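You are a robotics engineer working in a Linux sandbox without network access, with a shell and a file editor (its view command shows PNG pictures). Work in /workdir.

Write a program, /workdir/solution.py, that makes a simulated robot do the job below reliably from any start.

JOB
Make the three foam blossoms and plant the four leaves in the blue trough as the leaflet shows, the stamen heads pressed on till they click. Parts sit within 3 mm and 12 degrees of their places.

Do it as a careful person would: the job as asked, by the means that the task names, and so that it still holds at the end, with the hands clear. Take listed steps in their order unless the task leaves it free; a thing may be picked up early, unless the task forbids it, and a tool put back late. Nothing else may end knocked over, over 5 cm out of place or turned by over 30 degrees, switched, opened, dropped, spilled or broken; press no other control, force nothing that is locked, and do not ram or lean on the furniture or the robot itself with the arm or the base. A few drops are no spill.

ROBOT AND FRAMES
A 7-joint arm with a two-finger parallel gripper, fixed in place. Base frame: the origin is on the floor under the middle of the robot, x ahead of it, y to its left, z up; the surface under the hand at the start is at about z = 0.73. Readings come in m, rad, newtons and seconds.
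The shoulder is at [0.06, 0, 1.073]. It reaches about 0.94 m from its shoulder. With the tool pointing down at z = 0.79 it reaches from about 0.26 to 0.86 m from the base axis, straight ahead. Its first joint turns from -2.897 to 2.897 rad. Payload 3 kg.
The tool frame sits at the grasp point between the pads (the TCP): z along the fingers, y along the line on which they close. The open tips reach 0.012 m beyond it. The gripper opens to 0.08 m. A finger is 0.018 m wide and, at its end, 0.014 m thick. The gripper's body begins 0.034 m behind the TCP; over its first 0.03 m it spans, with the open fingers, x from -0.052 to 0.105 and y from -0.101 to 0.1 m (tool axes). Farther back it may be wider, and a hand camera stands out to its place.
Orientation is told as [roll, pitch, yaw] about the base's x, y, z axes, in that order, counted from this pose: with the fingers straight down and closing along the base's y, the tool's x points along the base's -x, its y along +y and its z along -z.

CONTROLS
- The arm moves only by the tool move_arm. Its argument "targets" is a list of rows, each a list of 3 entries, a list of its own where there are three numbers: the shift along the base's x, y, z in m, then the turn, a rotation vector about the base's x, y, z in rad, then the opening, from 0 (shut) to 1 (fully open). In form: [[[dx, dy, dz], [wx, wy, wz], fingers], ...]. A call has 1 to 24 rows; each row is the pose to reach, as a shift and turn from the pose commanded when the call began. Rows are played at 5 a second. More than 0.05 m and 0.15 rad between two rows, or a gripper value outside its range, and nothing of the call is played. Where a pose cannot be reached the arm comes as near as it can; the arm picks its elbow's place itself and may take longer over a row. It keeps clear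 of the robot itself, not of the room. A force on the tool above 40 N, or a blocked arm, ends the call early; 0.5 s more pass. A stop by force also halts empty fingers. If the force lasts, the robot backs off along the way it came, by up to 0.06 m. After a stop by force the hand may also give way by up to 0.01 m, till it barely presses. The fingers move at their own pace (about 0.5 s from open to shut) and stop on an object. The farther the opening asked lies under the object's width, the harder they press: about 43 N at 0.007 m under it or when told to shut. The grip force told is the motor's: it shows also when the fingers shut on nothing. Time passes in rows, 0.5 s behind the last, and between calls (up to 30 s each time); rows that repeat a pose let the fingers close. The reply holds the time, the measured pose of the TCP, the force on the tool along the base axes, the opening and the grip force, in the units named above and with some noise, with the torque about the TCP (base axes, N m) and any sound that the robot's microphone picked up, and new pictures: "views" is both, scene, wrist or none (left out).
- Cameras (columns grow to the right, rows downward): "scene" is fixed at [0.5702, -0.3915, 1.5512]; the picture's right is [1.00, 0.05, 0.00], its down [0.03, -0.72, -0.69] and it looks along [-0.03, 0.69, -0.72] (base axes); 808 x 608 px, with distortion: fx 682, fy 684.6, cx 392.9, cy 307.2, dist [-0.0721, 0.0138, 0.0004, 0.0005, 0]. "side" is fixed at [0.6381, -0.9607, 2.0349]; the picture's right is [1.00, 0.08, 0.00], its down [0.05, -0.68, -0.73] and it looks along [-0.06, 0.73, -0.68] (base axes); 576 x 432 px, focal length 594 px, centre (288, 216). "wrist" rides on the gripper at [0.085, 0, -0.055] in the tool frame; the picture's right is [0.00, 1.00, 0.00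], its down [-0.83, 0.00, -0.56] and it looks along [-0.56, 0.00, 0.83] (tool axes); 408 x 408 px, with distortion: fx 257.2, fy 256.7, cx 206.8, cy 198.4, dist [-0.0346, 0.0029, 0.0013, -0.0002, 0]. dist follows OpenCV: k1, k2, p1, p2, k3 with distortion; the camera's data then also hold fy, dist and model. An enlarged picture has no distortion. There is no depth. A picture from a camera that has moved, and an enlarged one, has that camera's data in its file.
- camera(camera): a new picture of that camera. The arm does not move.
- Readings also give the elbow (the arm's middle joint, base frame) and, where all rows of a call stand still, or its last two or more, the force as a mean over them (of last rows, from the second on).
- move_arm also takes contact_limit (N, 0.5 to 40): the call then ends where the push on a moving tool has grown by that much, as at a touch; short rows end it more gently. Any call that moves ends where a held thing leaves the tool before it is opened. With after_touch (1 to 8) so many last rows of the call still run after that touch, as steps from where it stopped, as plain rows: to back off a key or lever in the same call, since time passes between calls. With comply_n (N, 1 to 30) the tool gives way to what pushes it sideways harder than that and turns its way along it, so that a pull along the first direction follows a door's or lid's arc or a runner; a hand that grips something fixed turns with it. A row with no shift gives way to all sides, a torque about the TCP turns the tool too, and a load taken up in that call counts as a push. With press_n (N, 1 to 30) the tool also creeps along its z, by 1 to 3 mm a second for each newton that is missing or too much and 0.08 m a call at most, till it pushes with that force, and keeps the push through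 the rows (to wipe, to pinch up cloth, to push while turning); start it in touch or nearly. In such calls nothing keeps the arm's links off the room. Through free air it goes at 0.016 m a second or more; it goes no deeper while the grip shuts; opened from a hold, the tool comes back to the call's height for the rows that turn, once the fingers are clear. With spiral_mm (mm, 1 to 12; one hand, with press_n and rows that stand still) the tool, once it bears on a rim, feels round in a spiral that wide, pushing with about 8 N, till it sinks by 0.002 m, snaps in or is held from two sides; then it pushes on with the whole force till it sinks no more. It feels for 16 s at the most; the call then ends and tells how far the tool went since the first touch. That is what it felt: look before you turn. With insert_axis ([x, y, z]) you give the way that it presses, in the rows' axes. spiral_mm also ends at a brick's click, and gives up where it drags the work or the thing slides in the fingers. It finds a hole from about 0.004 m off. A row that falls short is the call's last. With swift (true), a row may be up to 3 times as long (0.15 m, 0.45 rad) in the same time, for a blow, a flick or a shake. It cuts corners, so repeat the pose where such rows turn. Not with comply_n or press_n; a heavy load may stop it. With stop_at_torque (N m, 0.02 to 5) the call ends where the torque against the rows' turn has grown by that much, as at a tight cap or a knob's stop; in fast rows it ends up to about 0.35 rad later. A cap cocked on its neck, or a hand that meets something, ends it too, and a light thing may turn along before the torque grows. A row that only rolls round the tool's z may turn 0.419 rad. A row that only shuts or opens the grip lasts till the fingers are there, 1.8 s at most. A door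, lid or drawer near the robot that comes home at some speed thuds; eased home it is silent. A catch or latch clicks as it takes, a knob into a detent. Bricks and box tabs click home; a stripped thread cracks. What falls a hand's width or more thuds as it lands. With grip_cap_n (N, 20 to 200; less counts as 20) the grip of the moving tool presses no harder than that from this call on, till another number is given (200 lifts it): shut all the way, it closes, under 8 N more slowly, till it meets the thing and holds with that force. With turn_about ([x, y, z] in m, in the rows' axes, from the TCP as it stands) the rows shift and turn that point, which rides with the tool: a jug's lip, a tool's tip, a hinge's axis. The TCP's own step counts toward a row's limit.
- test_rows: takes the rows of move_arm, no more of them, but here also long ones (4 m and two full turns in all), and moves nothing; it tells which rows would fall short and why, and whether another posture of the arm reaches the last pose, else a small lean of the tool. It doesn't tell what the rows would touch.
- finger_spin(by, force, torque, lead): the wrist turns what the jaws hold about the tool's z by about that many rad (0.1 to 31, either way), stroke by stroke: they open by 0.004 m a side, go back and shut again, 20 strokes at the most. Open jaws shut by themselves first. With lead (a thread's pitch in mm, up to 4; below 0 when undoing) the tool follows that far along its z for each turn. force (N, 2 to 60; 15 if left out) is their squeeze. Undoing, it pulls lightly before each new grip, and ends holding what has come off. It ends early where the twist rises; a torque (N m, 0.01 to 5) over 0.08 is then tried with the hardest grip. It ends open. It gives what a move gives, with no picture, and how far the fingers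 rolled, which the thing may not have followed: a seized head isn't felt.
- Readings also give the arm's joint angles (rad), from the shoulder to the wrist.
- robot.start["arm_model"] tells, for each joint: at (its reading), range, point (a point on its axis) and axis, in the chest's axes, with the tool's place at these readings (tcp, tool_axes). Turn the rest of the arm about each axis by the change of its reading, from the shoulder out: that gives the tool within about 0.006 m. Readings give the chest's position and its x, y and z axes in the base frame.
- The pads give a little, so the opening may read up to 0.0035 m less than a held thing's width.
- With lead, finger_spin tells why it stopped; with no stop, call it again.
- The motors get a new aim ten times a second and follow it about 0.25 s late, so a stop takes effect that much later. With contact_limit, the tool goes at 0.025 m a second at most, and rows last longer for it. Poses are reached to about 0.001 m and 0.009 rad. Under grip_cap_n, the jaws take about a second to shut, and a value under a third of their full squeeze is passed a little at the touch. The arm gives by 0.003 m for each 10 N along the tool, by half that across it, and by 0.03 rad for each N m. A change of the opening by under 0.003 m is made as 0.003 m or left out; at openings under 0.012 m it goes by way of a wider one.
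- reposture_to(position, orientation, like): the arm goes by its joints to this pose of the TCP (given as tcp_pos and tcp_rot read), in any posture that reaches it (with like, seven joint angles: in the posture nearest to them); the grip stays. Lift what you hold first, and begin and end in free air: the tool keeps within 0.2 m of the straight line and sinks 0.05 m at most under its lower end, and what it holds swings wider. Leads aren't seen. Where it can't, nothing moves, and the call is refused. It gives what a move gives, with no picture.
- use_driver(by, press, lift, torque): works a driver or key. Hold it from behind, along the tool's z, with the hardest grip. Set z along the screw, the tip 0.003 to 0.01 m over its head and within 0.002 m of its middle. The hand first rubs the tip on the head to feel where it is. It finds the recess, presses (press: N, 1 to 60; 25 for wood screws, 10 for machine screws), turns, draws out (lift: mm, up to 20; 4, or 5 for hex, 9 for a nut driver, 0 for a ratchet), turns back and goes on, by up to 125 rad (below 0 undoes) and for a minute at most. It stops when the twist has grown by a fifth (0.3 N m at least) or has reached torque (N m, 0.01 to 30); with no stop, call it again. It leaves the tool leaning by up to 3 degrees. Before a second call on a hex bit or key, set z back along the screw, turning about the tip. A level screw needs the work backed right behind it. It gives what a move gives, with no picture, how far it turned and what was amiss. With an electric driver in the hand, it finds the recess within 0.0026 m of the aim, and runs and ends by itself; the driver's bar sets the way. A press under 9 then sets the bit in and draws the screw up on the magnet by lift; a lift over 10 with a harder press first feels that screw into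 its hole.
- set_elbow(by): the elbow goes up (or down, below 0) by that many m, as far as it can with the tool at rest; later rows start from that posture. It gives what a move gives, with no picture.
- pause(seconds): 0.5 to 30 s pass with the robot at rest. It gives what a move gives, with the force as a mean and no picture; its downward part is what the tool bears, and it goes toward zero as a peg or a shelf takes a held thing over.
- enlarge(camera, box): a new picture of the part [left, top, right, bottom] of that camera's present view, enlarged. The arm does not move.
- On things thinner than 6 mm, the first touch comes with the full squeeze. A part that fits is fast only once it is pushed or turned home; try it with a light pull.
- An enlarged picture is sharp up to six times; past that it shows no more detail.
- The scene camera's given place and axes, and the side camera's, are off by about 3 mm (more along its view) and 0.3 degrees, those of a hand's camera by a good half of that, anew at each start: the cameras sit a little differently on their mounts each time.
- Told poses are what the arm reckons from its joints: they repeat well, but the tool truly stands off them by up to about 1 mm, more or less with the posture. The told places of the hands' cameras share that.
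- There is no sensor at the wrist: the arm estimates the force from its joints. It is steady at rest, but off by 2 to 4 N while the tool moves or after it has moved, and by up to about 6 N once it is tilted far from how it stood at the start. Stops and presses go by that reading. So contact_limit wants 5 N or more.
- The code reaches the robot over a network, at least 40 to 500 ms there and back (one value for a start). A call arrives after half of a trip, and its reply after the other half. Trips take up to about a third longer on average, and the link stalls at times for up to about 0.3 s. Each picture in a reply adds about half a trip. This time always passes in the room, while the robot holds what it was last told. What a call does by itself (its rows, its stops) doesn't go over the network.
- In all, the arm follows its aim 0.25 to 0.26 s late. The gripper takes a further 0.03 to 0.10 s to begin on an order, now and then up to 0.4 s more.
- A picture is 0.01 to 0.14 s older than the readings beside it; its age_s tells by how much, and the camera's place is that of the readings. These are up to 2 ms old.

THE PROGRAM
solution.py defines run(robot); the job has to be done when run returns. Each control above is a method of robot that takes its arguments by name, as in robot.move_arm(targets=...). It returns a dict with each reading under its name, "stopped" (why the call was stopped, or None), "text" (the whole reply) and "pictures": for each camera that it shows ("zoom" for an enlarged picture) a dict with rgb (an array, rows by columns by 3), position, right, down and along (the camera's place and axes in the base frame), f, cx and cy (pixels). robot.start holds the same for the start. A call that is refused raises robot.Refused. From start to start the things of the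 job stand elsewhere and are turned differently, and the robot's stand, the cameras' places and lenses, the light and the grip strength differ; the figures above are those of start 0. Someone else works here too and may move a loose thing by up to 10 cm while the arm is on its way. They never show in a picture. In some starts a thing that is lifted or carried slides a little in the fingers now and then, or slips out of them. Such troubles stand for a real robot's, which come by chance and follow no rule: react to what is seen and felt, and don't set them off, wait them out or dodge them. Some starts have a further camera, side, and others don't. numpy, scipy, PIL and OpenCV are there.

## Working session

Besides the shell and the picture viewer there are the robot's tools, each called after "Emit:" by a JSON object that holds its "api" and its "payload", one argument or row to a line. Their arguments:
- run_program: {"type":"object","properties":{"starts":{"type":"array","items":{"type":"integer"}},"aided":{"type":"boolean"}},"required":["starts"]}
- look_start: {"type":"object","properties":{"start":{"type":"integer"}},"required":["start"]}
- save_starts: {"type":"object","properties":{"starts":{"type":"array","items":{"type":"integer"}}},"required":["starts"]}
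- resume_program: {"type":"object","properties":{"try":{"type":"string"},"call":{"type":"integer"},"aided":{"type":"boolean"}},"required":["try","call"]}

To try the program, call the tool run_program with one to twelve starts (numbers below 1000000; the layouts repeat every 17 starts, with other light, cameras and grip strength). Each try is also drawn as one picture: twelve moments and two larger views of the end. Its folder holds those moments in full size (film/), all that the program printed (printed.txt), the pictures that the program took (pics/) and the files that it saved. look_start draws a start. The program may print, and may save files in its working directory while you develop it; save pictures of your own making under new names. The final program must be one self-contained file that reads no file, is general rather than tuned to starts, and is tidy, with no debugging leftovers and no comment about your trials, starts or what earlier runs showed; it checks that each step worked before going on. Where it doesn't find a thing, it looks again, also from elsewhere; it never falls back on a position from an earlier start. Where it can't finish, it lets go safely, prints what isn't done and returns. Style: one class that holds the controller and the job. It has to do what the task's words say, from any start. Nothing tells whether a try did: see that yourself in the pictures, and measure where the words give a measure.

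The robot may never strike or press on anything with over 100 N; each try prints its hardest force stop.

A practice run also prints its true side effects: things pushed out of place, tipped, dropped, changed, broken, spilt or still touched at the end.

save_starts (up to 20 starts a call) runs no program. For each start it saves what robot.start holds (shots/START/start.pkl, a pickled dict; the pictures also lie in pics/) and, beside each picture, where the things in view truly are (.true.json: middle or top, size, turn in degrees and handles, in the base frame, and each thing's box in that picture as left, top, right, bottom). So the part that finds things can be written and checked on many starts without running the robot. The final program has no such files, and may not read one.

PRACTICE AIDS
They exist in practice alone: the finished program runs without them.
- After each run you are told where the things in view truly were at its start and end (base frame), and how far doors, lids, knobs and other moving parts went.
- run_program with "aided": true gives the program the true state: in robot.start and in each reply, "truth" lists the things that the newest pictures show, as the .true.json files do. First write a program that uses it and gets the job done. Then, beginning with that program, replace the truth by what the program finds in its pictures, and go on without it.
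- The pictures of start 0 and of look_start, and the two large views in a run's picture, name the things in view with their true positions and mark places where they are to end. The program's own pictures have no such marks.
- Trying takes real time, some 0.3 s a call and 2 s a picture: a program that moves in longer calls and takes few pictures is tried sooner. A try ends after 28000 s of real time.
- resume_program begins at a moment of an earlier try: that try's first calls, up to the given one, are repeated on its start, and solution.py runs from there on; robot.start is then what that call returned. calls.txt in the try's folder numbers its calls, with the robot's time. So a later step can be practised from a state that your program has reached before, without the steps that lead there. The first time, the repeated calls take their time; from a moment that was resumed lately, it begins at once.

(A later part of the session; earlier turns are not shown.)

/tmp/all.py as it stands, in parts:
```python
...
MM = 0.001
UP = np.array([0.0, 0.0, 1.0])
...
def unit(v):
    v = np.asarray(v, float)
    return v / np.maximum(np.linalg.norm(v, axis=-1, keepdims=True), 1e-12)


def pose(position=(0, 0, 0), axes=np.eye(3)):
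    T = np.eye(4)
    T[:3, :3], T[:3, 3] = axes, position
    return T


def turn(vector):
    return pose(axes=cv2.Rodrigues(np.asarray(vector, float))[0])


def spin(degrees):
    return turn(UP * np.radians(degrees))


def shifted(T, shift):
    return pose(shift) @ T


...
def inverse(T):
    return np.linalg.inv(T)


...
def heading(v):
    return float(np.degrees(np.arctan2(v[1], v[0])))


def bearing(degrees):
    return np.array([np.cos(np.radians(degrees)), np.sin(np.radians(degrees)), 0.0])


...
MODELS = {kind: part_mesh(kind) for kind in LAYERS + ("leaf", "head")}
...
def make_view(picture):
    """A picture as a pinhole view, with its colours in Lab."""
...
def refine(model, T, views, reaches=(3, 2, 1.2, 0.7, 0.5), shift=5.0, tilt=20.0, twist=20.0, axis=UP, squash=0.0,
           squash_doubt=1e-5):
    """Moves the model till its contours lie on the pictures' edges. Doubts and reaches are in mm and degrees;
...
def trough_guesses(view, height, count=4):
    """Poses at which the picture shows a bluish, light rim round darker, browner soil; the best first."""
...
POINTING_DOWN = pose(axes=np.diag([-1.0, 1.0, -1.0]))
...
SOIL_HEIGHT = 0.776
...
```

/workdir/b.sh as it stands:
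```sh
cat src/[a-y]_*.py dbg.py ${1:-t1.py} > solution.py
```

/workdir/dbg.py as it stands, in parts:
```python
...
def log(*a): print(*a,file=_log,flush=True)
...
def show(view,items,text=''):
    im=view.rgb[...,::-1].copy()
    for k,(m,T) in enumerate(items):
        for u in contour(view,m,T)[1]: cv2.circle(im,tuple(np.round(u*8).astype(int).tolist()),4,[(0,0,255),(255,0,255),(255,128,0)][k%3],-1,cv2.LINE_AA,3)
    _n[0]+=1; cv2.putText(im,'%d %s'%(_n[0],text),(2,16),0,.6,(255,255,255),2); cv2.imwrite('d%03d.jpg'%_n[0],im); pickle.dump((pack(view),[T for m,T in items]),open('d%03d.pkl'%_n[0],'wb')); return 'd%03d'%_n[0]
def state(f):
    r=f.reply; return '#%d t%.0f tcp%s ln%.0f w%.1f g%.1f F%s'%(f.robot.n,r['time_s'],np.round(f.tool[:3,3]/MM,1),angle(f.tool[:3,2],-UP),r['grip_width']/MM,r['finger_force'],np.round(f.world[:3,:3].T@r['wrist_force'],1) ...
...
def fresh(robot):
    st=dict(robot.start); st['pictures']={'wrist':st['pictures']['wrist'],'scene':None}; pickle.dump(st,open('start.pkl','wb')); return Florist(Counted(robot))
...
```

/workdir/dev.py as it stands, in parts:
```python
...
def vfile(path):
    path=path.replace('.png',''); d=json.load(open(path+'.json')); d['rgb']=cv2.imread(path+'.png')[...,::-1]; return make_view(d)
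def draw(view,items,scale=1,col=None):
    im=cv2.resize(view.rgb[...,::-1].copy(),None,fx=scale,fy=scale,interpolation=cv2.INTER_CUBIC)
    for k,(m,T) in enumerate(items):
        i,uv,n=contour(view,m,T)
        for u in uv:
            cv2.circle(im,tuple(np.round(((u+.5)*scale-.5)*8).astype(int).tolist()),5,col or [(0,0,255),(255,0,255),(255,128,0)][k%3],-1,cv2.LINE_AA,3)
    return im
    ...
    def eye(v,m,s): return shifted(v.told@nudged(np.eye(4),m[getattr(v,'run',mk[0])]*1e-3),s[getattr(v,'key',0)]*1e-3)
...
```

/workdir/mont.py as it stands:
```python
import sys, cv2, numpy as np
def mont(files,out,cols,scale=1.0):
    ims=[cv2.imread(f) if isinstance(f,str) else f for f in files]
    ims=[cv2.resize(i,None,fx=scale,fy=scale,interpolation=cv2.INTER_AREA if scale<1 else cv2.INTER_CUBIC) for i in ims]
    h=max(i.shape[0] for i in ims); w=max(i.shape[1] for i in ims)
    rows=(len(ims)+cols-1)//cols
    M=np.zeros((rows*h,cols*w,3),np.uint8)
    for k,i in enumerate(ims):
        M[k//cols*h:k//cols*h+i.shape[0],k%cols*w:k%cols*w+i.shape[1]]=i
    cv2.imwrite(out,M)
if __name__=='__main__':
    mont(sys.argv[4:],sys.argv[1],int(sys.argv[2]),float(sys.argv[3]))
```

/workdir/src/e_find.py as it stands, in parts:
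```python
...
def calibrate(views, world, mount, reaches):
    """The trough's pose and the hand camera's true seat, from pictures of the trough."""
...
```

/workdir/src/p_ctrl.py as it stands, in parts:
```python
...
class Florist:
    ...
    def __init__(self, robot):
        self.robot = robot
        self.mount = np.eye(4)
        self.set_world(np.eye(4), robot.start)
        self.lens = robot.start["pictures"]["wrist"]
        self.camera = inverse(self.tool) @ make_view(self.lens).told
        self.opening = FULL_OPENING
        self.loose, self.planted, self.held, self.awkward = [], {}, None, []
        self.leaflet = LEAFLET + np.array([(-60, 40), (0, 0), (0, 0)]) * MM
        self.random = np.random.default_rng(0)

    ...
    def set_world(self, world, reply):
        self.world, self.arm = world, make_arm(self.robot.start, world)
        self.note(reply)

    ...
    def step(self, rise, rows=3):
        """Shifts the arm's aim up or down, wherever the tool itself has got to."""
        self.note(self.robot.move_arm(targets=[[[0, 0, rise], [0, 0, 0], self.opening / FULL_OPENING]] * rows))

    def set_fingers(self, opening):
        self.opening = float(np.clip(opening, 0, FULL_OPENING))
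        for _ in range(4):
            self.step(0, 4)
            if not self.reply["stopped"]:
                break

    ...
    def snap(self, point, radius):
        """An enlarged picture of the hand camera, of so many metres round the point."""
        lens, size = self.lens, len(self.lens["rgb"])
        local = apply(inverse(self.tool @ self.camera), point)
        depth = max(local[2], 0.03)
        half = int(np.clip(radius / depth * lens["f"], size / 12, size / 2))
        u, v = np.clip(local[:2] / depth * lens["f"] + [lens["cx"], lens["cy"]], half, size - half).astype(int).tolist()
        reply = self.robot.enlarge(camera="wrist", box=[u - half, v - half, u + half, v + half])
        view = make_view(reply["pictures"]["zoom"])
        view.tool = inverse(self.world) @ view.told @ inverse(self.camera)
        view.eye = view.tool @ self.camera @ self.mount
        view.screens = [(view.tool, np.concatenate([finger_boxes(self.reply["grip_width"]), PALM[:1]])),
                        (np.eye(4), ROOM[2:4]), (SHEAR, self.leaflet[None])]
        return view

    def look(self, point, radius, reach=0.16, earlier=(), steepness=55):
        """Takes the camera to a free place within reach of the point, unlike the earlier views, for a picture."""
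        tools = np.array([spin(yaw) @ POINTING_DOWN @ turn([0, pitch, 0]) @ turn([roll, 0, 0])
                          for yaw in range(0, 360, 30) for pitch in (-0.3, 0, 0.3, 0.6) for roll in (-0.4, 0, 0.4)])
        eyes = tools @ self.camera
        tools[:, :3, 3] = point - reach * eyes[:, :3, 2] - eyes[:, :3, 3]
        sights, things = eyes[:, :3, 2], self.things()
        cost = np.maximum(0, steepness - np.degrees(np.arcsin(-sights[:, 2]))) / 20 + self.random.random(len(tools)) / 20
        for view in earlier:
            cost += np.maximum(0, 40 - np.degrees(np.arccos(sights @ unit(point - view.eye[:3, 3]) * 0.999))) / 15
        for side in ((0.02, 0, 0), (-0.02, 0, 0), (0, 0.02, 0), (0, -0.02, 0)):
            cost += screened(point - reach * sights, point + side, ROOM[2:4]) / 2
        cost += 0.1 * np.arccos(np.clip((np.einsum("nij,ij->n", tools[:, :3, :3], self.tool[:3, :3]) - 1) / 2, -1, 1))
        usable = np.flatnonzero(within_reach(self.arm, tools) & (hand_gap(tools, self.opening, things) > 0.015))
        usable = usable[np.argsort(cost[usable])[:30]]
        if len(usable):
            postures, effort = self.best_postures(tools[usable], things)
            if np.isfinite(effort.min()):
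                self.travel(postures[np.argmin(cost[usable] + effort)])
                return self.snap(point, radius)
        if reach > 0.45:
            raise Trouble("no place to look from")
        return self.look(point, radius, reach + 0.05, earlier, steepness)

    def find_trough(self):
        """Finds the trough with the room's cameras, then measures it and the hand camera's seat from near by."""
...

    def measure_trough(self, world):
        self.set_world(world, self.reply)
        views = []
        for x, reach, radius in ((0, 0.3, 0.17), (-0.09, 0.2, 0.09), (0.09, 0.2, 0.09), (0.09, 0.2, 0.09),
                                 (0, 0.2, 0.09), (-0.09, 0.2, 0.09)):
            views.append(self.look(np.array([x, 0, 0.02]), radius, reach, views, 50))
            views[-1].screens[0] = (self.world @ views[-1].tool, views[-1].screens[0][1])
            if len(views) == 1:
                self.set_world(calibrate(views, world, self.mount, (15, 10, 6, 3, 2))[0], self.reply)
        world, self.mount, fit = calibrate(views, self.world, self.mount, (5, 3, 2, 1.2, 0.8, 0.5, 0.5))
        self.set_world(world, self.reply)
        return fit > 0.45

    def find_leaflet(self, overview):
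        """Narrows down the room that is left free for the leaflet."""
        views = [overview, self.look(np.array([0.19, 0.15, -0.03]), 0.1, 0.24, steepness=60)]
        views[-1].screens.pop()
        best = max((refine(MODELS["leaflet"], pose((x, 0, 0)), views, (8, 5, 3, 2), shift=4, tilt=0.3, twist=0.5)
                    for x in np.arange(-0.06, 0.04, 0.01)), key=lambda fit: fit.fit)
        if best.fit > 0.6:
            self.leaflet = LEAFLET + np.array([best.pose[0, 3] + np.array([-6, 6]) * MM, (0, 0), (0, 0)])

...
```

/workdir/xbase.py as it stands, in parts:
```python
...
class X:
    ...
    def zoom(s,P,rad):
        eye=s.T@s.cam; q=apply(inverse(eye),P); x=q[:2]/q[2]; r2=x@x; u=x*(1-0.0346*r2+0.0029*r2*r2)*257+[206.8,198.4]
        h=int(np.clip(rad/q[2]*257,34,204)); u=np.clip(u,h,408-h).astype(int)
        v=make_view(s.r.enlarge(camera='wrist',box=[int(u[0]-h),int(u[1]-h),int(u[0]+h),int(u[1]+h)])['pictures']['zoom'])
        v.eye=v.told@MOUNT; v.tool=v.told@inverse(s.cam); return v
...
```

```bash
cd /workdir
cat src/f_arm.py src/h_parts.py src/i_search.py
```

```text
# ---------------------------------------------------------------- the arm's joints

def make_arm(start, world):
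    """The arm in the given frame; its limits leave out a straight elbow and a hand folded back."""
    model = start["arm_model"]
    chest = inverse(world) @ pose(start["chest position"], np.transpose(start["chest axes"]))
    limits = np.transpose(model["range"]) + [[0.06], [-0.06]]
    limits[0, 1], limits[0, 3], limits[1, 5] = -0.9, 0.66, 2.5
    return Record(at=np.array(model["at"]), limits=limits, points=apply(chest, model["point"]),
                  axes=unit(model["axis"] @ chest[:3, :3].T), ahead=heading(chest[:3, 0]),
                  tool=chest @ pose(model["tcp"], np.transpose(model["tool_axes"])))


def forward(arm, postures):
    """For each posture: the tool's pose, and a point and the axis of each joint."""
    chain = np.tile(np.eye(4), (len(postures), 1, 1))
    points, axes = np.zeros((2, len(postures), 7, 3))
    for k, angles in enumerate((postures - arm.at).T[:, :, None, None]):
        points[:, k] = chain[:, :3, :3] @ arm.points[k] + chain[:, :3, 3]
        axes[:, k] = chain[:, :3, :3] @ arm.axes[k]
        generator = np.zeros((4, 4))
        generator[:3] = np.column_stack([np.cross(np.eye(3), arm.axes[k]), np.cross(arm.points[k], arm.axes[k])])
        chain = chain @ (np.eye(4) + np.sin(angles) * generator + (1 - np.cos(angles)) * (generator @ generator))
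    return chain @ arm.tool, points, axes


def solve(arm, goals, postures, rounds=30, ease=0.15):
    """Postures near the given ones that reach the goals, eased off the joints' ends, and whether they do."""
    low, high = arm.limits
    for k in range(rounds + 1):
        tools, points, axes = forward(arm, postures)
        turns = Rotation.from_matrix(goals[..., :3, :3] @ tools[:, :3, :3].transpose(0, 2, 1)).as_rotvec()
        miss = np.hstack([goals[..., :3, 3] - tools[:, :3, 3], 0.3 * turns])
        if k == rounds:
            return postures, np.linalg.norm(miss, axis=1) < 1.5 * MM
        jacobian = np.concatenate([np.cross(axes, tools[:, None, :3, 3] - points), 0.3 * axes], 2).transpose(0, 2, 1)
        free = np.where((postures <= low) | (postures >= high), 0.1, 1.0)[:, None]
        weighted = (jacobian * free).transpose(0, 2, 1)
        pseudo = weighted @ np.linalg.inv(jacobian @ weighted + 1e-4 * np.eye(6))
        drift = ease * (k < rounds - 4) * (np.clip(postures, low + 0.6, high - 0.6) - postures)
        step = drift + (pseudo @ (miss - (jacobian @ drift[..., None])[..., 0])[..., None])[..., 0]
        postures = np.clip(postures + step / np.maximum(1, np.abs(step).max(1, keepdims=True) / 0.35), low, high)


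def within_reach(arm, tools):
    """A quick test that sorts out poses for which the wrist would be too far from the shoulder."""
    span = tools[:, :3, 3] - 0.207 * tools[:, :3, 2] - arm.points[1]
    along = np.sum(span * tools[:, :3, 2], 1)
    return np.hypot(along, np.linalg.norm(np.cross(span, tools[:, :3, 2]), axis=1) - 0.088) < 0.714


def postures_for(arm, tools, present):
    """For each pose several postures, found from the present one and from some usual ones, and which reach it."""
    usual = np.array([[0, 0.5, 0, 1.7, wrist, 1.0, roll] for wrist in (-1.8, 0, 1.8) for roll in (-2.3, 0.7)])
    seeds = np.tile(np.vstack([present, usual]), (len(tools), 1, 1))
    away = tools[:, :3, 3] - arm.points[0]
    seeds[:, 1:, 0] = np.radians(wrapped(np.degrees(np.arctan2(away[:, 1], away[:, 0])) - arm.ahead))[:, None]
    postures, reached = solve(arm, np.repeat(tools, seeds.shape[1], 0), seeds.reshape(-1, 7))
    return postures.reshape(seeds.shape), reached.reshape(seeds.shape[:2])


def strain(arm, postures):
    """Nil in an easy posture, and up to about one with a joint at its end."""
    slack = np.minimum(postures - arm.limits[0], arm.limits[1] - postures)
    slack[..., 3] += 0.15
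    return np.sum(np.maximum(0, 1 - slack / 0.35) ** 2, -1)


# ---------------------------------------------------------------- telling parts from what they lie on

BACKDROP_TINTS = np.array([(0.2, -0.32), (0.06, 0.03), (0.23, -0.26), (-0.06, 0.04), (0.04, -0.03)])


def backdrop(view):
    """What each pixel would show without the parts: 0 hidden or unknown, 1 wood, 2 mat, 3 soil, 4 trough, 5 floor."""
    uv = np.dstack(np.meshgrid(*[np.arange(0.5, n, 2) for n in view.size]))
    eye, bench, mat, soil = view.eye[:3, 3], *[at_height(view, uv, box[2, 1]) for box in (BENCH, MAT, TROUGH)]
    label = np.where(bench[..., 1] < BENCH[1, 0], 5, 1)
    label[box_gap(mat, MAT) < 1e-6] = 2
    label[screened(eye, bench, ROOM[3:4] + [-MM, MM])] = 1
    label[screened(eye, bench, ROOM[2:3] + [-MM, MM])] = 4
    label[box_gap(soil * [1, 1, 0] - 0.01 * UP, TROUGH) < -4.2 * MM] = 3
    for T, solids in (view.screens[-1], (np.eye(4), ROOM[4:])):
        label[screened(apply(inverse(T), eye), apply(inverse(T), bench), solids + [-3 * MM, 3 * MM])] = 0
    label[np.abs(bench[..., 0] + 0.02) > 0.592] = 0
    return cv2.resize(label.astype(np.uint8), tuple(view.size), interpolation=cv2.INTER_NEAREST)


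def hand_mask(view):
    mask, (T, solids) = np.zeros(view.rgb.shape[:2], np.uint8), view.screens[0]
    for box in solids[:2 * len(FINGER)] + [-2 * MM, 2 * MM]:
        cv2.fillConvexPoly(mask, cv2.convexHull(pixels(view, apply(T, box_corners(box))).astype(np.int32)), 1)
    return mask > 0


def tints(view):
    """Red and blue against green, as logarithms: these change little with shade."""
    logs = np.log(cv2.GaussianBlur(view.rgb.astype(np.float32), (0, 0), 0.9) + 6)
    return logs[..., ::2] - logs[..., 1:2]


def foreground(view, known):
    """The pixels that differ from the backdrop, and those of which nothing can be told, as at known things."""
    label, tint, green = backdrop(view), tints(view), view.rgb[..., 1].astype(np.float32)
    grain = np.linalg.norm(at_height(view, view.centre, MAT[2, 1]) - view.eye[:3, 3]) / view.focal[0] / MM
    blind = (label == 0) | hand_mask(view)
    for model, T in known:
        if in_picture(view, pixels(view, apply(T, model.vertices))).any():
            blind |= cv2.dilate(silhouette(view, model, T), disc(1.5 / grain)) > 0
    odd, borders = np.full(label.shape, 9.0), np.zeros(label.shape)
    for k, usual in enumerate(BACKDROP_TINTS, 1):
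        plain = (label == k) & (np.linalg.norm(tint - usual, axis=2) < 0.22) & ~blind
        typical = np.median(np.vstack([tint[plain], np.tile(usual, (200, 1))]), 0)
        way = typical - usual
        share = np.clip((tint - usual) @ way / (way @ way + 1e-6), 0.6 * (np.linalg.norm(way) < 0.09), 1)
        differs = np.linalg.norm(tint - usual - share[..., None] * way, axis=2)
        if k == 1:
            paler = cv2.morphologyEx(cv2.blur(view.rgb[..., 2], (3, 3)), cv2.MORPH_TOPHAT, disc(11 / grain)) > 18
            differs = np.where(view.rgb[..., 0] > 250, np.maximum(paler & (tint[..., 1] > -0.2), -0.36 - tint[..., 1]), differs)
        if k == 2 and plain.any():
            differs[green > 2.3 * np.median(green[plain])] = 1
        near = cv2.dilate((label == k).astype(np.uint8), disc(2.5 / grain)) > 0
        odd, borders = np.where(near, np.minimum(odd, differs), odd), borders + near
    mask = ((odd > np.where(borders > 1, 0.17, 0.12)) & ~blind).astype(np.uint8)
    mask = cv2.morphologyEx(mask, cv2.MORPH_OPEN, disc(0.7 / grain))
    return cv2.morphologyEx(mask, cv2.MORPH_CLOSE, disc(1.0 / grain)) > 0, blind


def disc(radius):
    return cv2.getStructuringElement(cv2.MORPH_ELLIPSE, (2 * max(1, int(round(radius))) + 1,) * 2)


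# ---------------------------------------------------------------- finding parts, however they lie

COLOURS = dict(calyx="green", leaf="green", large="white", medium="yellow", head="yellow", small="orange")
SOCKETS = cKDTree(np.array(HOLES + RACK_HOLES) * MM)
SYMMETRY = dict(calyx=72, large=72, medium=72, small=72, leaf=360, head=1)


def make_part(kind, T, sure, merit=0.0):
    return Record(kind=kind, pose=T, sure=sure, merit=merit)


def part_points(part, T=None):
    return apply(part.pose if T is None else T, MODELS[part.kind].hull)


def middle_of(part):
    return apply(part.pose, MODELS[part.kind].middle)


def grain_at(view, point):
    """The width of a pixel at the point."""
    return np.linalg.norm(point - view.eye[:3, 3]) / view.focal[0]


def opened(mask, radius):
    return cv2.morphologyEx(mask.astype(np.uint8), cv2.MORPH_OPEN, disc(radius)) > 0


def grown(mask, radius):
    return cv2.dilate(mask.astype(np.uint8), disc(radius)) > 0


def colour_patches(view, mask, grain):
    """Where the mask clearly has the colour of one or another kind of part."""
    red, blue = tints(view).transpose(2, 0, 1)
    green, pale = (red < -0.12) & (blue < -0.2), blue > -0.58
    patches = dict(green=(green, 1), white=(~green & (blue > -0.7) & (view.rgb[..., 1] > 90), 7),
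                   yellow=(~green & ~pale & (red < 0.35), 2.5), orange=(~pale & (red >= 0.33), 3.5))
    return {colour: opened(mask & patch, radius * MM / grain) for colour, (patch, radius) in patches.items()}


def all_orientations(kind):
    count = 110
    height, round_about = 1 - 2 * np.arange(count) / (count - 0.99), 2.39996 * np.arange(count)
    tips = np.column_stack([np.cos(round_about), np.sin(round_about), 0 * height]) * np.arccos(height)[:, None]
    spins = np.linspace(0, SYMMETRY[kind], SYMMETRY[kind] // 20 + 1, endpoint=False)
    return (np.array([turn(tip) for tip in tips])[:, None] @ np.array([spin(a) for a in spins])).reshape(-1, 4, 4)


def settle(model, poses, shadows, scale):
    """One step that draws each pose into the shadows' room and out to their outlines, and its cost before that."""
    points, every = carried(poses, model.hull), np.arange(len(poses))[:, None]
    spots, pulls, weights = [], [], []
    for view, way_in, outline, grain in ((each.view, each.way_in, each.outline, each.grain) for each in shadows):
        uv = pixels(view, points).astype(np.float32)
        nearest = (np.sum(uv ** 2, 2)[:, None] - 2 * outline @ uv.transpose(0, 2, 1)).argmin(2)
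        way_out = outline - uv[every, nearest]
        way_out *= np.maximum(0, 1 - 1.2 * MM / (grain * np.linalg.norm(way_out, axis=2, keepdims=True) + 1e-9))
        for spot, way in ((points, sample(way_in, uv)), (points[every, nearest], way_out)):
            spots.append(spot)
            pulls.append(way @ view.eye[:3, :2].T * grain)
            weights.append(np.full(spot.shape[1], (2 if spot is points else 1) / spot.shape[1] / len(shadows)))
    gaps = np.where(SOCKETS.query(points[..., :2])[0] < 5 * MM, 1, room_gap(points))
    spots = np.hstack(spots + [points[every, gaps.argmin(1)[:, None]]])
    pulls = np.hstack(pulls + [-gaps.min(1)[:, None, None] * UP])
    weights = np.concatenate(weights + [[0.1]])
    length, middles = np.linalg.norm(pulls, axis=2), carried(poses, model.middle[None])
    rows = np.concatenate([unit(pulls), np.cross(spots - middles, unit(pulls)) / 0.015], 2)
    trust = (rows * (weights / (1 + (length / scale) ** 2) ** 2)[..., None]).transpose(0, 2, 1)
    step = np.linalg.solve(trust @ rows + 0.015 * np.eye(6), trust @ length[..., None])[..., 0]
    moved = poses.copy()
    moved[:, :3, :3] = Rotation.from_rotvec(step[:, 3:] / 0.015).as_matrix() @ poses[:, :3, :3]
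    moved[:, :3, 3] = middles[:, 0] + step[:, :3] - moved[:, :3, :3] @ model.middle
    return moved, np.minimum(length, scale) @ weights / scale


def turned_apart(kind, A, B):
    """The angle between two poses of a part, leaving out turns that make no difference."""
    between = inverse(A) @ B
    twist = np.degrees(np.arctan2(between[1, 0] - between[0, 1], between[0, 0] + between[1, 1]))
    return max(angle(A[:3, 2], B[:3, 2]), abs(wrapped(twist, SYMMETRY[kind])))


def likely_poses(kind, poses, shadows):
    """The few different poses, reached from the given ones, that match the shadows best."""
    for count, scale in zip(np.geomspace(len(poses), 120, 14).astype(int), np.geomspace(0.01, 0.002, 14)):
        poses, cost = settle(MODELS[kind], poses[:count], shadows, scale)
        poses, cost = poses[cost.argsort()], np.sort(cost)
    chosen = []
    for T in poses[cost < 1.4 * cost[0] + 0.08]:
        if len(chosen) < 8 and all(turned_apart(kind, T, S) > 15 or distance(T, S) > 0.006 for S in chosen):
            chosen.append(T)
    return chosen


def shadow(sight, blob):
    """The sight with a blob, points on its outline, and the way into the room from each pixel."""
    way_in = distance_transform_edt(~sight.room, return_distances=False, return_indices=True) - np.indices(blob.shape)
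    way_in[:, [0, -1]], way_in[:, :, [0, -1]] = 0, 0
    outline = np.argwhere(blob & grown(~blob, 1))[:, ::-1].astype(np.float32)
    return Record(**vars(sight), blob=blob, outline=spread_out(outline, 50),
                  way_in=np.dstack(way_in[::-1]).astype(np.float32))


def head_sense(T, view):
    """Above nil if the head's top is the redder end, as its anthers are."""
    red = tints(view)[..., 0]
    foot, top = [sample(red, pixels(view, apply(T, [(x * MM, y * MM, z * MM) for x in (-3, 0, 3) for y in (-3, 0, 3)])))
                 for z in (4, 21)]
    return float(np.clip(np.median(top) - np.median(foot), -0.15, 0.15))


def judged(kind, fit, shadows):
    """The fit as a part, with how much of the blobs it explains (mm squared) and whether it can be trusted."""
    covered = spilt = sense = 0.0
    for each in shadows:
        area = silhouette(each.view, MODELS[kind], fit.pose) * (each.grain / MM) ** 2 / len(shadows)
        covered, spilt = covered + area[each.blob].sum(), spilt + area[~each.room].sum()
        sense += 1.5 * head_sense(fit.pose, each.view) / len(shadows) if kind == "head" else 0
    sense += 0.05 * fit.pose[2, 2] * (kind in LAYERS)
    return make_part(kind, fit.pose, spilt < 0.25 * covered and fit.fit > 0.62,
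                     (covered - 1.5 * spilt) * (0.2 + fit.fit + sense))


def blobs_of(mask, grain):
    """The mask's separate patches, without specks, the largest first."""
    mask = opened(mask, 0.8 * MM / grain)
    _, labels, stats, _ = cv2.connectedComponentsWithStats(grown(mask, 3 * MM / grain).astype(np.uint8))
    blobs = [(labels == k) & mask for k in np.argsort(-stats[1:, 4]) + 1]
    return [blob for blob in blobs if blob.sum() * (grain / MM) ** 2 > 90]


def coloured_blobs(sight, colour):
    """The blobs not yet explained that hold this colour, less what has another."""
    foreign = np.any([patch for other, patch in sight.patches.items() if other != colour], 0) & ~sight.patches[colour]
    blobs = blobs_of(sight.left & ~grown(foreign, 1.5 * MM / sight.grain), sight.grain)
    return [blob for blob in blobs if np.sum(blob & sight.patches[colour]) * (sight.grain / MM) ** 2 > 35]


def explain(colour, blob, sights, random):
    """The part of that colour which best explains a blob of the last sight, and what the others show there."""
    view, uv = sights[-1].view, np.argwhere(blob)[:, ::-1]
    on_soil = support_height(at_height(view, uv.mean(0), 0.008)) == 0
    spots = at_height(view, uv, 0.008 + (0 if on_soil else MAT[2, 1]))
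    point, kinds = spots.mean(0), [kind for kind in COLOURS if COLOURS[kind] == colour]
    if np.any(grown(blob, 2) & sights[-1].cut) and np.abs(uv - view.centre).max(1).min() > view.size[0] / 6:
        return make_part(kinds[-1], pose(point - MODELS[kinds[-1]].middle), False)
    shadows = [shadow(sights[-1], blob)]
    for sight in sights[:-1]:
        there = np.zeros_like(blob)
        there[tuple(np.clip(pixels(sight.view, spots), 0, sight.view.size - 1).astype(int).T[::-1])] = True
        same = [other for other in coloured_blobs(sight, colour) if np.any(other & grown(there, 4 * MM / sight.grain))]
        if same:
            shadows.append(shadow(sight, np.any(same, 0)))
    parts = []
    for kind in kinds:
        poses = all_orientations(kind)
        poses = np.resize(poses, (max(600, len(poses)), 4, 4))
        aside = (random.choice(spots, len(poses)) - point) * random.random((len(poses), 1)) ** 2
        poses[:, :3, 3] = point + aside - poses[:, :3, :3] @ MODELS[kind].hull.mean(0)
        for T in likely_poses(kind, poses, shadows):
            fit = refine(MODELS[kind], T, [each.view for each in shadows], shift=1.5 * len(shadows), tilt=8, twist=8)
            parts.append(judged(kind, fit, shadows))
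    return max(parts, key=lambda part: part.merit)


def make_sight(view, known):
    """A view sorted into what is left to explain, its colours, and the room within which a part may lie."""
    grain = grain_at(view, at_height(view, view.centre, MAT[2, 1]))
    mask, blind = foreground(view, [(MODELS["stems"], np.eye(4))] + [(MODELS[part.kind], part.pose) for part in known])
    room = blind | mask | ~grown(~grown(mask, 3 * MM / grain), 3 * MM / grain)
    cut = np.pad(hand_mask(view)[1:-1, 1:-1], 1, constant_values=True)
    return Record(view=view, grain=grain, left=mask, room=room, cut=cut, patches=colour_patches(view, mask, grain))


def parts_in(views, known, random):
    """The parts, other than the known ones, that the last view shows."""
    sights, parts = [make_sight(view, known) for view in views], []
    last = sights[-1]
    for _ in range(20):
        blobs = [(colour, blob) for colour in last.patches for blob in coloured_blobs(last, colour)]
        if not blobs:
            break
        colour, blob = max(blobs, key=lambda entry: entry[1].sum())
        parts.append(part := explain(colour, blob, sights, random))
        for sight in sights if part.sure else []:
            sight.left &= ~grown(silhouette(sight.view, MODELS[part.kind], part.pose), 2.5 * MM / sight.grain)
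        if np.sum(last.left & blob) > 0.85 * blob.sum():
            last.left &= ~blob
    return parts


def merged(old, new):
    """Both lists of parts, without the doubtful ones that another part accounts for."""
    parts = []
    for part in sorted(new + old, key=lambda part: (not part.sure, -part.merit)):
        alike = [other for other in parts if COLOURS[other.kind] == COLOURS[part.kind]]
        if all(np.linalg.norm((part_points(other) - middle_of(part))[:, :2], axis=1).min() > 0.012 if not part.sure else
               np.linalg.norm(middle_of(other) - middle_of(part)) > 0.009 for other in alike):
            parts.append(part)
    return parts
```

```bash
cd /workdir; python - <<'E'
import re
p='src/p_ctrl.py'; s=open(p).read()
s=s.replace("""        self.mount = np.eye(4)
        self.set_world""","""        self.mount, self.bias = np.eye(4), np.zeros(3)
        self.set_world""")
s=s.replace("""        view = make_view(reply["pictures"]["zoom"])
        view.tool =""","""        view = make_view(reply["pictures"]["zoom"])
        view.told = shifted(view.told, -self.bias)
        view.tool =""")
s=s.replace("""    def look(self, point, radius, reach=0.16, earlier=(), steepness=55):
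        \"\"\"Takes the camera to a free place within reach of the point, unlike the earlier views, for a picture.\"\"\"
        tools = np.array([spin(yaw) @ POINTING_DOWN @ turn([0, pitch, 0]) @ turn([roll, 0, 0])
                          for yaw in range(0, 360, 30) for pitch in (-0.3, 0, 0.3, 0.6) for roll in (-0.4, 0, 0.4)])
""","""    def look(self, point, radius, reach=0.16, earlier=(), steepness=55, pointing=None):
        \"\"\"Takes the camera to a free place within reach of the point, unlike the earlier views, for a picture.\"\"\"
        tools = np.array([spin(yaw) @ POINTING_DOWN @ turn([0, pitch, 0]) @ turn([roll, 0, 0]) for yaw in range(0, 360, 30)
                          for pitch in (-0.3, 0, 0.3, 0.6, 0.9) for roll in (-0.4, 0, 0.4)])
""")
s=s.replace("""        for side in ((0.02, 0, 0), (-0.02""","""        if pointing is not None:
            cost += 8 * np.linalg.norm(tools[:, :3, 2] - pointing, axis=1) ** 2
        for side in ((0.02, 0, 0), (-0.02""")
s=s.replace("""                return self.snap(point, radius)
        if reach""","""                self.step(0, 1)
                return self.snap(point, radius)
        if reach""")
s=s.replace("return self.look(point, radius, reach + 0.05, earlier, steepness)","return self.look(point, radius, reach + 0.05, earlier, steepness, pointing)")
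a=s.index("    def measure_trough"); b=s.index("    def find_leaflet")
s=s[:a]+'''    def measure_trough(self, world):
        """Looks at the trough with the hand leaning every way, which also tells how the camera sits on the hand."""
        self.set_world(world, self.reply)
        views, tools = [], []
        for lean, degrees in ((0, 0), (50, 90), (50, 160), (50, 220), (0, 180), (50, 320), (50, 20), (0, 0)):
            point = np.array([-0.09 * bearing(degrees)[0] * bool(views), 0, 0.02])
            reach = 0.18 if views else 0.3
            views.append(self.look(point, reach / 2, reach, pointing=unit(bearing(degrees) * np.tan(np.radians(lean)) - UP)))
            tools.append(self.world @ self.tool)
            views[-1].screens[0] = (tools[-1], views[-1].screens[0][1])
            if len(views) == 1:
                self.set_world(calibrate(views, world, self.mount, (15, 10, 6, 3, 2))[0], self.reply)
        self.camera, bias = camera_seat(tools, [view.told for view in views])
        self.bias = self.bias + bias
        for view in views:
            view.told = shifted(view.told, -bias)
        world, self.mount, fit = calibrate(views, self.world, self.mount, (5, 3, 2, 1.2, 0.8, 0.5, 0.5))
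        self.set_world(world, self.reply)
        return fit > 0.45

'''+s[b:]
open(p,'w').write(s)
p='src/e_find.py'; s=open(p).read()
s+='''

def camera_seat(tools, cameras):
    """The told camera's pose in the tool's frame, and the steady offset between their told places."""
    tools, cameras = np.array(tools), np.array(cameras)
    rows = np.concatenate([np.hstack([tool[:3, :3], np.eye(3)]) for tool in tools])
    seat, bias = np.linalg.lstsq(rows, (cameras - tools)[:, :3, 3].ravel(), rcond=None)[0].reshape(2, 3)
    return pose(seat, Rotation.from_matrix((inverse(tools) @ cameras)[:, :3, :3]).mean().as_matrix()), bias
'''
open(p,'w').write(s)
E
cat > t1.py <<'E'
def run(robot):
    f=fresh(robot); V=[]
    old=f.look
    def look(*a,**k):
        v=old(*a,**k); log('lk z',np.round(f.tool[:3,2],2),state(f)); return v
    f.look=look
    f.find_trough()
    log(f.world[:3,3],f.camera[:3,3]/MM,f.bias/MM,'mount',f.camera[:3,:3]@f.mount[:3,3]/MM,Rotation.from_matrix(f.mount[:3,:3]).as_rotvec()*1000)
    for p in ((-125,-30,0),(125,-30,0),(0,22,60)):
      E=[]
      for k in range(3):
        v=old(np.array(p)*MM,.08,.13,E,30); E.append(v)
        r=refine(MODELS['trough'],np.eye(4),[v],(3,2,1.2,.7,.5),shift=3,tilt=.01,twist=.01)
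        log('fit%.2f'%r.fit,np.round(r.pose[:3,3]/MM,1),np.round(f.tool[:3,2],1),np.round((v.tool-f.tool)[:3,3]/MM,1))
    f.set_fingers(.012); show(f.snap(f.tool[:3,3],.03),[])
E
sh b.sh
```

```text
(no output)
```

Emit:
{"api": "run_program", "payload": {
  "starts": [16,12,5]
}}

```text
start 16: the program ran to its end; ended at 103 s after 92 calls; force stops 0; side effects: none; picture: runs/026_start16/film.png
truly, at the start (base frame, m): calyx middle [0.349, 0.468, 0.742], turned 81.0 degrees; large petal layer middle [0.2, 0.485, 0.742], turned 137.0 degrees; medium petal layer middle [0.326, 0.686, 0.743], turned -30.0 degrees; small petal layer middle [0.334, 0.355, 0.744], turned -162.0 degrees; calyx middle [0.401, 0.53, 0.742], turned 1.0 degrees; large petal layer middle [0.137, 0.53, 0.742], turned 140.0 degrees; medium petal layer middle [0.138, 0.417, 0.739], turned 89.0 degrees; small petal layer middle [0.416, 0.261, 0.744], turned 88.0 degrees; calyx middle [0.636, 0.335, 0.742], turned 102.0 degrees; large petal layer middle [0.171, 0.652, 0.736], turned 23.0 degrees; medium petal layer middle [0.405, 0.644, 0.738], turned -154.0 degrees; small petal layer middle [0.482, 0.217, 0.744], turned -94.0 degrees; leaf pick middle [0.544, 0.092, 0.743], turned 152.0 degrees; leaf pick middle [0.644, -0.044, 0.745], turned 163.0 degrees; leaf pick middle [0.676, 0.224, 0.743], turned 144.0 degrees; leaf pick middle [0.789, 0.198, 0.751], turned -11.0 degrees
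truly, at the end (base frame, m): calyx middle [0.349, 0.468, 0.742], turned 81.0 degrees; large petal layer middle [0.2, 0.485, 0.742], turned 137.0 degrees; medium petal layer middle [0.326, 0.686, 0.743], turned -30.0 degrees; small petal layer middle [0.334, 0.355, 0.744], turned -162.0 degrees; calyx middle [0.401, 0.53, 0.742], turned 1.0 degrees; large petal layer middle [0.137, 0.53, 0.742], turned 140.0 degrees; medium petal layer middle [0.138, 0.417, 0.739], turned 89.0 degrees; small petal layer middle [0.416, 0.261, 0.744], turned 88.0 degrees; calyx middle [0.636, 0.335, 0.742], turned 102.0 degrees; large petal layer middle [0.171, 0.652, 0.736], turned 23.0 degrees; medium petal layer middle [0.405, 0.644, 0.738], turned -154.0 degrees; small petal layer middle [0.482, 0.217, 0.744], turned -94.0 degrees; leaf pick middle [0.544, 0.092, 0.743], turned 152.0 degrees; leaf pick middle [0.644, -0.044, 0.745], turned 163.0 degrees; leaf pick middle [0.676, 0.224, 0.743], turned 144.0 degrees; leaf pick middle [0.789, 0.198, 0.751], turned -11.0 degrees

start 12: the program crashed; ended at 82 s after 75 calls; force stops 0; side effects: none; picture: runs/026_start12/film.png
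truly, at the start (base frame, m): calyx middle [0.135, 0.528, 0.742], turned -45.0 degrees; large petal layer middle [0.009, 0.779, 0.736], turned -48.0 degrees; medium petal layer middle [0.036, 0.566, 0.743], turned 22.0 degrees; small petal layer middle [0.181, 0.567, 0.744], turned 112.0 degrees; calyx middle [0.391, 0.613, 0.742], turned -54.0 degrees; large petal layer middle [0.081, 0.718, 0.742], turned -20.0 degrees; medium petal layer middle [0.085, 0.471, 0.739], turned 90.0 degrees; small petal layer middle [0.238, 0.451, 0.744], turned 32.0 degrees; calyx middle [0.429, 0.573, 0.742], turned -148.0 degrees; large petal layer middle [-0.016, 0.66, 0.742], turned 3.0 degrees; medium petal layer middle [0.117, 0.613, 0.743], turned -137.0 degrees; small petal layer middle [0.335, 0.34, 0.744], turned 178.0 degrees; leaf pick middle [0.655, 0.333, 0.751], turned 123.0 degrees; leaf pick middle [0.414, 0.244, 0.743], turned 159.0 degrees; leaf pick middle [0.545, 0.381, 0.746], turned -91.0 degrees; leaf pick middle [0.634, 0.155, 0.745], turned -120.0 degrees
truly, at the end (base frame, m): calyx middle [0.135, 0.528, 0.742], turned -45.0 degrees; large petal layer middle [0.009, 0.779, 0.736], turned -48.0 degrees; medium petal layer middle [0.036, 0.566, 0.743], turned 22.0 degrees; small petal layer middle [0.181, 0.567, 0.744], turned 112.0 degrees; calyx middle [0.391, 0.613, 0.742], turned -54.0 degrees; large petal layer middle [0.081, 0.718, 0.742], turned -20.0 degrees; medium petal layer middle [0.085, 0.471, 0.739], turned 90.0 degrees; small petal layer middle [0.238, 0.451, 0.744], turned 32.0 degrees; calyx middle [0.429, 0.573, 0.742], turned -148.0 degrees; large petal layer middle [-0.016, 0.66, 0.742], turned 3.0 degrees; medium petal layer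 middle [0.117, 0.613, 0.743], turned -137.0 degrees; small petal layer middle [0.335, 0.34, 0.744], turned 178.0 degrees; leaf pick middle [0.655, 0.333, 0.751], turned 123.0 degrees; leaf pick middle [0.414, 0.244, 0.743], turned 159.0 degrees; leaf pick middle [0.545, 0.381, 0.746], turned -91.0 degrees; leaf pick middle [0.634, 0.155, 0.745], turned -120.0 degrees
Traceback (most recent call last):
  File "solution.py", line 1197, in travel
    self.note(self.robot.reposture_to(
              ~~~~~~~~~~~~~~~~~~~~~~~^
  File "solution.py", line 1668, in call
    s.n+=1; r=getattr(s.r,name)(**k)
              ~~~~~~~~~~~~~~~~~^^^^^
Refused: it found no way there; nothing moved

During handling of the above exception, another exception occurred:

Traceback (most recent call last):
  File "solution.py", line 1695, in run
    v=old(np.array(p)*MM,.08,.13,E,30); E.append(v)
  File "solution.py", line 1251, in look
    self.travel(postures[np.argmin(cost[usable] + effort)])
    ~~~~~~~~~~~^^^^^^^^^^^^^^^^^^^^^^^^^^^^^^^^^^^^^^^^^^^^
  File "solution.py", line 1631, in new
    try: r=old(self,*a,**k)
           ~~~^^^^^^^^^^^^^
  File "solution.py", line 1201, in travel
    raise Trouble(str(refusal))
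<run_path>.Trouble: it found no way there; nothing moved

start 5: the program ran to its end; ended at 131 s after 96 calls; force stops 0; side effects: none; picture: runs/026_start5/film.png
truly, at the start (base frame, m): calyx middle [0.203, 0.447, 0.742], turned 129.0 degrees; large petal layer middle [0.029, 0.647, 0.736], turned -130.0 degrees; medium petal layer middle [0.163, 0.511, 0.743], turned 158.0 degrees; small petal layer middle [0.536, 0.457, 0.744], turned -2.0 degrees; calyx middle [0.26, 0.424, 0.742], turned -160.0 degrees; large petal layer middle [0.217, 0.754, 0.742], turned -59.0 degrees; medium petal layer middle [0.215, 0.584, 0.743], turned -11.0 degrees; small petal layer middle [0.309, 0.356, 0.744], turned 113.0 degrees; calyx middle [0.275, 0.526, 0.742], turned -23.0 degrees; large petal layer middle [0.081, 0.717, 0.736], turned 119.0 degrees; medium petal layer middle [0.282, 0.652, 0.743], turned 14.0 degrees; small petal layer middle [0.386, 0.278, 0.744], turned -30.0 degrees; leaf pick middle [0.579, 0.006, 0.733], turned -118.0 degrees; leaf pick middle [0.531, 0.043, 0.754], turned -17.0 degrees; leaf pick middle [0.771, 0.253, 0.751], turned 19.0 degrees; leaf pick middle [0.76, 0.149, 0.745], turned 179.0 degrees
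truly, at the end (base frame, m): calyx middle [0.203, 0.447, 0.742], turned 129.0 degrees; large petal layer middle [0.029, 0.647, 0.736], turned -130.0 degrees; medium petal layer middle [0.163, 0.511, 0.743], turned 158.0 degrees; small petal layer middle [0.536, 0.457, 0.744], turned -2.0 degrees; calyx middle [0.26, 0.424, 0.742], turned -160.0 degrees; large petal layer middle [0.217, 0.754, 0.742], turned -59.0 degrees; medium petal layer middle [0.215, 0.584, 0.743], turned -11.0 degrees; small petal layer middle [0.309, 0.356, 0.744], turned 113.0 degrees; calyx middle [0.275, 0.526, 0.742], turned -23.0 degrees; large petal layer middle [0.081, 0.717, 0.736], turned 119.0 degrees; medium petal layer middle [0.282, 0.652, 0.743], turned 14.0 degrees; small petal layer middle [0.386, 0.278, 0.744], turned -30.0 degrees; leaf pick middle [0.579, 0.006, 0.733], turned -118.0 degrees; leaf pick middle [0.531, 0.043, 0.754], turned -17.0 degrees; leaf pick middle [0.771, 0.253, 0.751], turned 19.0 degrees; leaf pick middle [0.76, 0.149, 0.745], turned 179.0 degrees
```

```bash
cd /workdir; cat runs/026_*/log.txt | cut -c1-120
```

```text
lk z [ 0. -0. -1.] #4 t4 tcp[-73.2 -42.3 212.2] ln0 w80.2 g0.0 F[-0.4 -0.6  0.9]
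lk z [ 0.07  0.65 -0.76] #11 t12 tcp[-14.5 -48.4 100.2] ln41 w80.2 g0.0 F[-2.4 -1.   1.5]
lk z [-0.68  0.39 -0.63] #17 t19 tcp[138.6 -32.   91.4] ln51 w80.2 g0.1 F[-0.2 -0.9  3.3]
lk z [-0.68 -0.39 -0.62] #20 t22 tcp[123.   30.7  91. ] ln51 w80.2 g0.0 F[-1.7  0.4  0.7]
lk z [ 0. -0. -1.] #25 t27 tcp[ 82.2 -14.9 113.5] ln0 w80.2 g0.1 F[-0.7 -0.7  1.1]
lk z [ 0.68 -0.39 -0.62] #31 t33 tcp[-123.1   31.8   91.3] ln52 w80.2 g0.0 F[ 0.4  2.  -0.5]
lk z [ 0.68  0.39 -0.62] #37 t39 tcp[-138.4  -31.    91. ] ln52 w80.2 g0.1 F[-0.7 -0.7  1.7]
lk z [ 0.  0. -1.] #42 t44 tcp[-73.    0.5 112.6] ln0 w80.2 g0.1 F[ 2.1 -1.3  1.7]
lk z [ 0.27  0.39 -0.88] #47 t49 tcp[198.2  94.1 111.4] ln28 w80.2 g0.0 F[ 0.3 -1.8  1.8]
leaflet [-236.3258  195.6742]
[0.3635 0.4767 0.7761] [ 84.8808   0.0856 -54.8746] [0.6378 0.5589 0.9123] mount [ 1.0986  0.6469 -0.2682] [-0.7073  0.2
fit1.00 [-0.2 -0.   0.1] [ 0.3  0.1 -1. ] [0.1 0.1 0. ]
fit0.97 [-0.  -0.   0.1] [ 0.7  0.4 -0.6] [-0.2  0.1  0.2]
fit1.00 [-0.2 -0.2 -0.1] [ 0.2  0.3 -0.9] [-0.  -0.1 -0.1]
fit0.98 [0.1 0.2 0.1] [ 0.2  0.3 -0.9] [ 0.   0.3 -0. ]
fit0.98 [ 0.1  0.2 -0.2] [ 0.4  0.3 -0.9] [ 0.1  0.  -0.1]
  !! travel it found no way there; nothing moved | #75 t82 tcp[182.  -47.4 160.6] ln37 w80.2 g0.1 F[-0.1  1.4  0.5] 
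lk z [ 0.  0. -1.] #4 t4 tcp[-73.3 -41.6 212.2] ln0 w79.9 g0.0 F[-0.2  0.4  0.5]
lk z [-0.08  0.64 -0.76] #9 t11 tcp[ 14.7 -47.9 100.3] ln40 w79.9 g0.0 F[0.8 0.9 0.9]
lk z [-0.67  0.39 -0.63] #15 t17 tcp[138.9 -31.2  91. ] ln51 w79.9 g0.0 F[-0.9 -0.4  0.2]
lk z [-0.68 -0.39 -0.62] #18 t20 tcp[122.7  31.5  90.3] ln52 w79.9 g0.0 F[-0.8  0.  -0.6]
lk z [ 0. -0. -1.] #24 t27 tcp[ 80.9 -13.7 113.1] ln0 w79.9 g0.0 F[1.3 0.8 0.7]
lk z [ 0.7  -0.43 -0.57] #29 t32 tcp[-129.5   30.9   86.4] ln55 w79.9 g0.0 F[-0.1 -2.4  1.4]
lk z [ 0.68  0.39 -0.62] #34 t37 tcp[-138.3  -32.4   91.1] ln52 w79.9 g0.1 F[-0.4 -0.7  1.8]
lk z [ 0. -0. -1.] #40 t43 tcp[-73.4  -0.9 113.2] ln0 w79.9 g0.1 F[ 0.8 -0.9 -0.2]
lk z [ 0.27  0.39 -0.88] #45 t50 tcp[198.8  94.1 111.1] ln28 w79.9 g0.1 F[-0.2  0.1  1.3]
leaflet [-240.8036  191.1964]
[0.5012 0.3356 0.7839] [ 85.0936   0.0153 -54.9   ] [ 0.666  -0.6359  0.7947] mount [-2.4245  0.2958 -2.1004] [ 9.8384 -
fit0.90 [ 3.2  0.3 -4.6] [-0. -0. -1.] [ 0.1 -0.1 -0.2]
fit0.13 [ 0.7 -0.9 -1.3] [ 0.2 -0.4 -0.9] [-0.1  0.2 -0.1]
fit0.44 [-1.5  0.5 -5.8] [ 0.3  0.2 -0.9] [-0.1 -0.1 -0.1]
fit0.80 [ 0.4  0.5 -3.3] [ 0.3  0.2 -0.9] [-0.1 -0.3  0.1]
fit0.85 [ 2.5  1.8 -7. ] [ 0.2  0.3 -1. ] [0.2 0.  0.2]
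fit0.24 [ 1.2 -2.1  2.1] [-0.4  0.2 -0.9] [ 0.2 -0.1  0.2]
fit0.73 [ 1.3  2.4 -3.3] [-0.4  0.2 -0.9] [ 0.2 -0.   0. ]
fit0.19 [0.9 0.4 2.1] [ 0. -0. -1.] [-0.3  0.3  0.1]
fit0.22 [-2.3  1.   2. ] [ 0.3  0.2 -0.9] [-0.  -0.2 -0. ]
lk z [ 0. -0. -1.] #4 t5 tcp[-41.7 -71.3 212.8] ln0 w80.1 g0.1 F[ 0.5  0.5 -0.9]
lk z [ 0.07  0.65 -0.76] #9 t13 tcp[-14.  -49.4  99.6] ln41 w80.1 g0.2 F[-1.7 -0.3 -1.7]
lk z [-0.68  0.39 -0.62] #17 t26 tcp[140.  -31.3  89.9] ln52 w80.1 g0.0 F[ 1.1  0.5 -0.3]
lk z [-0.68 -0.39 -0.62] #20 t30 tcp[124.4  32.2  90. ] ln52 w80.1 g0.3 F[ 0.8 -0.7 -0.3]
lk z [-0.  0. -1.] #25 t36 tcp[ 82.3 -12.9 113.5] ln0 w80.1 g0.0 F[ 0.8 -0.7 -0.4]
lk z [ 0.7  -0.43 -0.57] #31 t44 tcp[-129.1   32.1   85.7] ln55 w80.1 g0.2 F[-2.3 -1.2 -4.1]
lk z [ 0.72  0.39 -0.57] #34 t48 tcp[-142.3  -36.7   85.5] ln55 w80.1 g0.0 F[ 0.3  0.3 -3.2]
lk z [ 0.  0. -1.] #40 t56 tcp[-76.8  -7.9 113.9] ln0 w80.1 g0.1 F[ 0.3  0.7 -1.2]
lk z [ 0.43  0.21 -0.88] #45 t62 tcp[170.1  97.1 110.9] ln28 w80.1 g0.0 F[ 2.  -0.3 -1.7]
leaflet [-270.  250.]
[0.4335 0.4064 0.7752] [ 85.0097  -0.0717 -54.9209] [-0.7355  0.0482  0.631 ] mount [1.0881 0.7733 2.0901] [-0.6363  0.7
fit1.00 [-0.2  0.4  0.2] [ 0.3  0.  -1. ] [-0.2  0.  -0. ]
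fit1.00 [0.1 0.1 0. ] [ 0.8  0.  -0.6] [ 0.  -0.   0.2]
fit0.99 [-0.5  0.6 -0.1] [ 0.2 -0.4 -0.9] [-0.2  0.2  0.1]
fit0.99 [-0.4  0.4  0.4] [-0.  0. -1.] [0.1 0.3 0.3]
fit1.00 [-1.  -0.2  0.1] [ 0.2  0.3 -0.9] [-0.  -0.1 -0.1]
fit0.95 [-0.5 -0.5 -0.4] [ 0.   0.5 -0.9] [ 0.2 -0.1 -0.1]
fit0.96 [-0.9  0.3 -0. ] [ 0.2  0.3 -0.9] [-0.   0.2 -0.3]
fit0.98 [-0.9  0.5  0.7] [-0.3  0.5 -0.8] [-0.   0.2  0. ]
fit0.96 [-0.5  1.   0.3] [-0.3  0.2 -0.9] [-0.   0.2 -0.1]
```

```bash
cd /workdir; cat > chk15.py <<'E'
from dev import *
run=sys.argv[1]
fs=sorted(glob.glob('runs/%s/pics/*zoom.png'%run))[:8]; V=[vfile(f) for f in fs]
sc=vfile(sorted(glob.glob('runs/%s/pics/001_scene.png'%run))[0])
fits=[refine(MODELS["trough"], T, [sc], (12, 8, 5, 3, 2), shift=20, tilt=0.3, twist=5) for T in trough_guesses(sc, SOIL_HEIGHT)]
b=max(fits,key=lambda f:f.fit); W=pose(b.pose[:3,3])@spin(heading(b.pose[:3,0])); print('scene',b.fit,W[:3,3],heading(W[:3,0]))
for v in V: v.screens=[(np.eye(4),ROOM[:1]+9)]
W1,M,f=calibrate(V[:1],W,np.eye(4),(15,10,6,3,2)); print('first',f,W1[:3,3],heading(W1[:3,0]))
ims=[draw(V[0],[(MODELS['trough'],W1)])]
W2,M,f=calibrate(V,W1,np.eye(4),(5,3,2,1.2,.8,.5,.5)); print('all',f,W2[:3,3],heading(W2[:3,0]),M[:3,3]/MM)
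ims+=[draw(v,[(MODELS['trough'],W2)]) for v in V[1:]]
cv2.imwrite('v/a.png',np.vstack([np.hstack(ims[:4]),np.hstack(ims[4:])]))
E
python chk15.py 026_start16; python chk15.py 026_start5;python chk15.py 026_start16 >/dev/null
```

```text
scene 0.8923590796767737 [0.511  0.3462 0.7755] -45.167022727948805
first 0.18374408532649134 [0.5021 0.3356 0.7853] -44.80270751521668
all 0.4857002069540161 [0.5019 0.3351 0.7841] -44.99671302710515 [ 1.3705  1.4942 -0.1084]
scene 0.9463503699179475 [0.4334 0.4129 0.7676] -45.075709694917805
first 0.9658107538827996 [0.4343 0.4057 0.7783] -44.891304897406286
all 0.8963609441534819 [0.4327 0.4064 0.7758] -44.88780368526799 [ 0.77   -2.076   1.1165]
```

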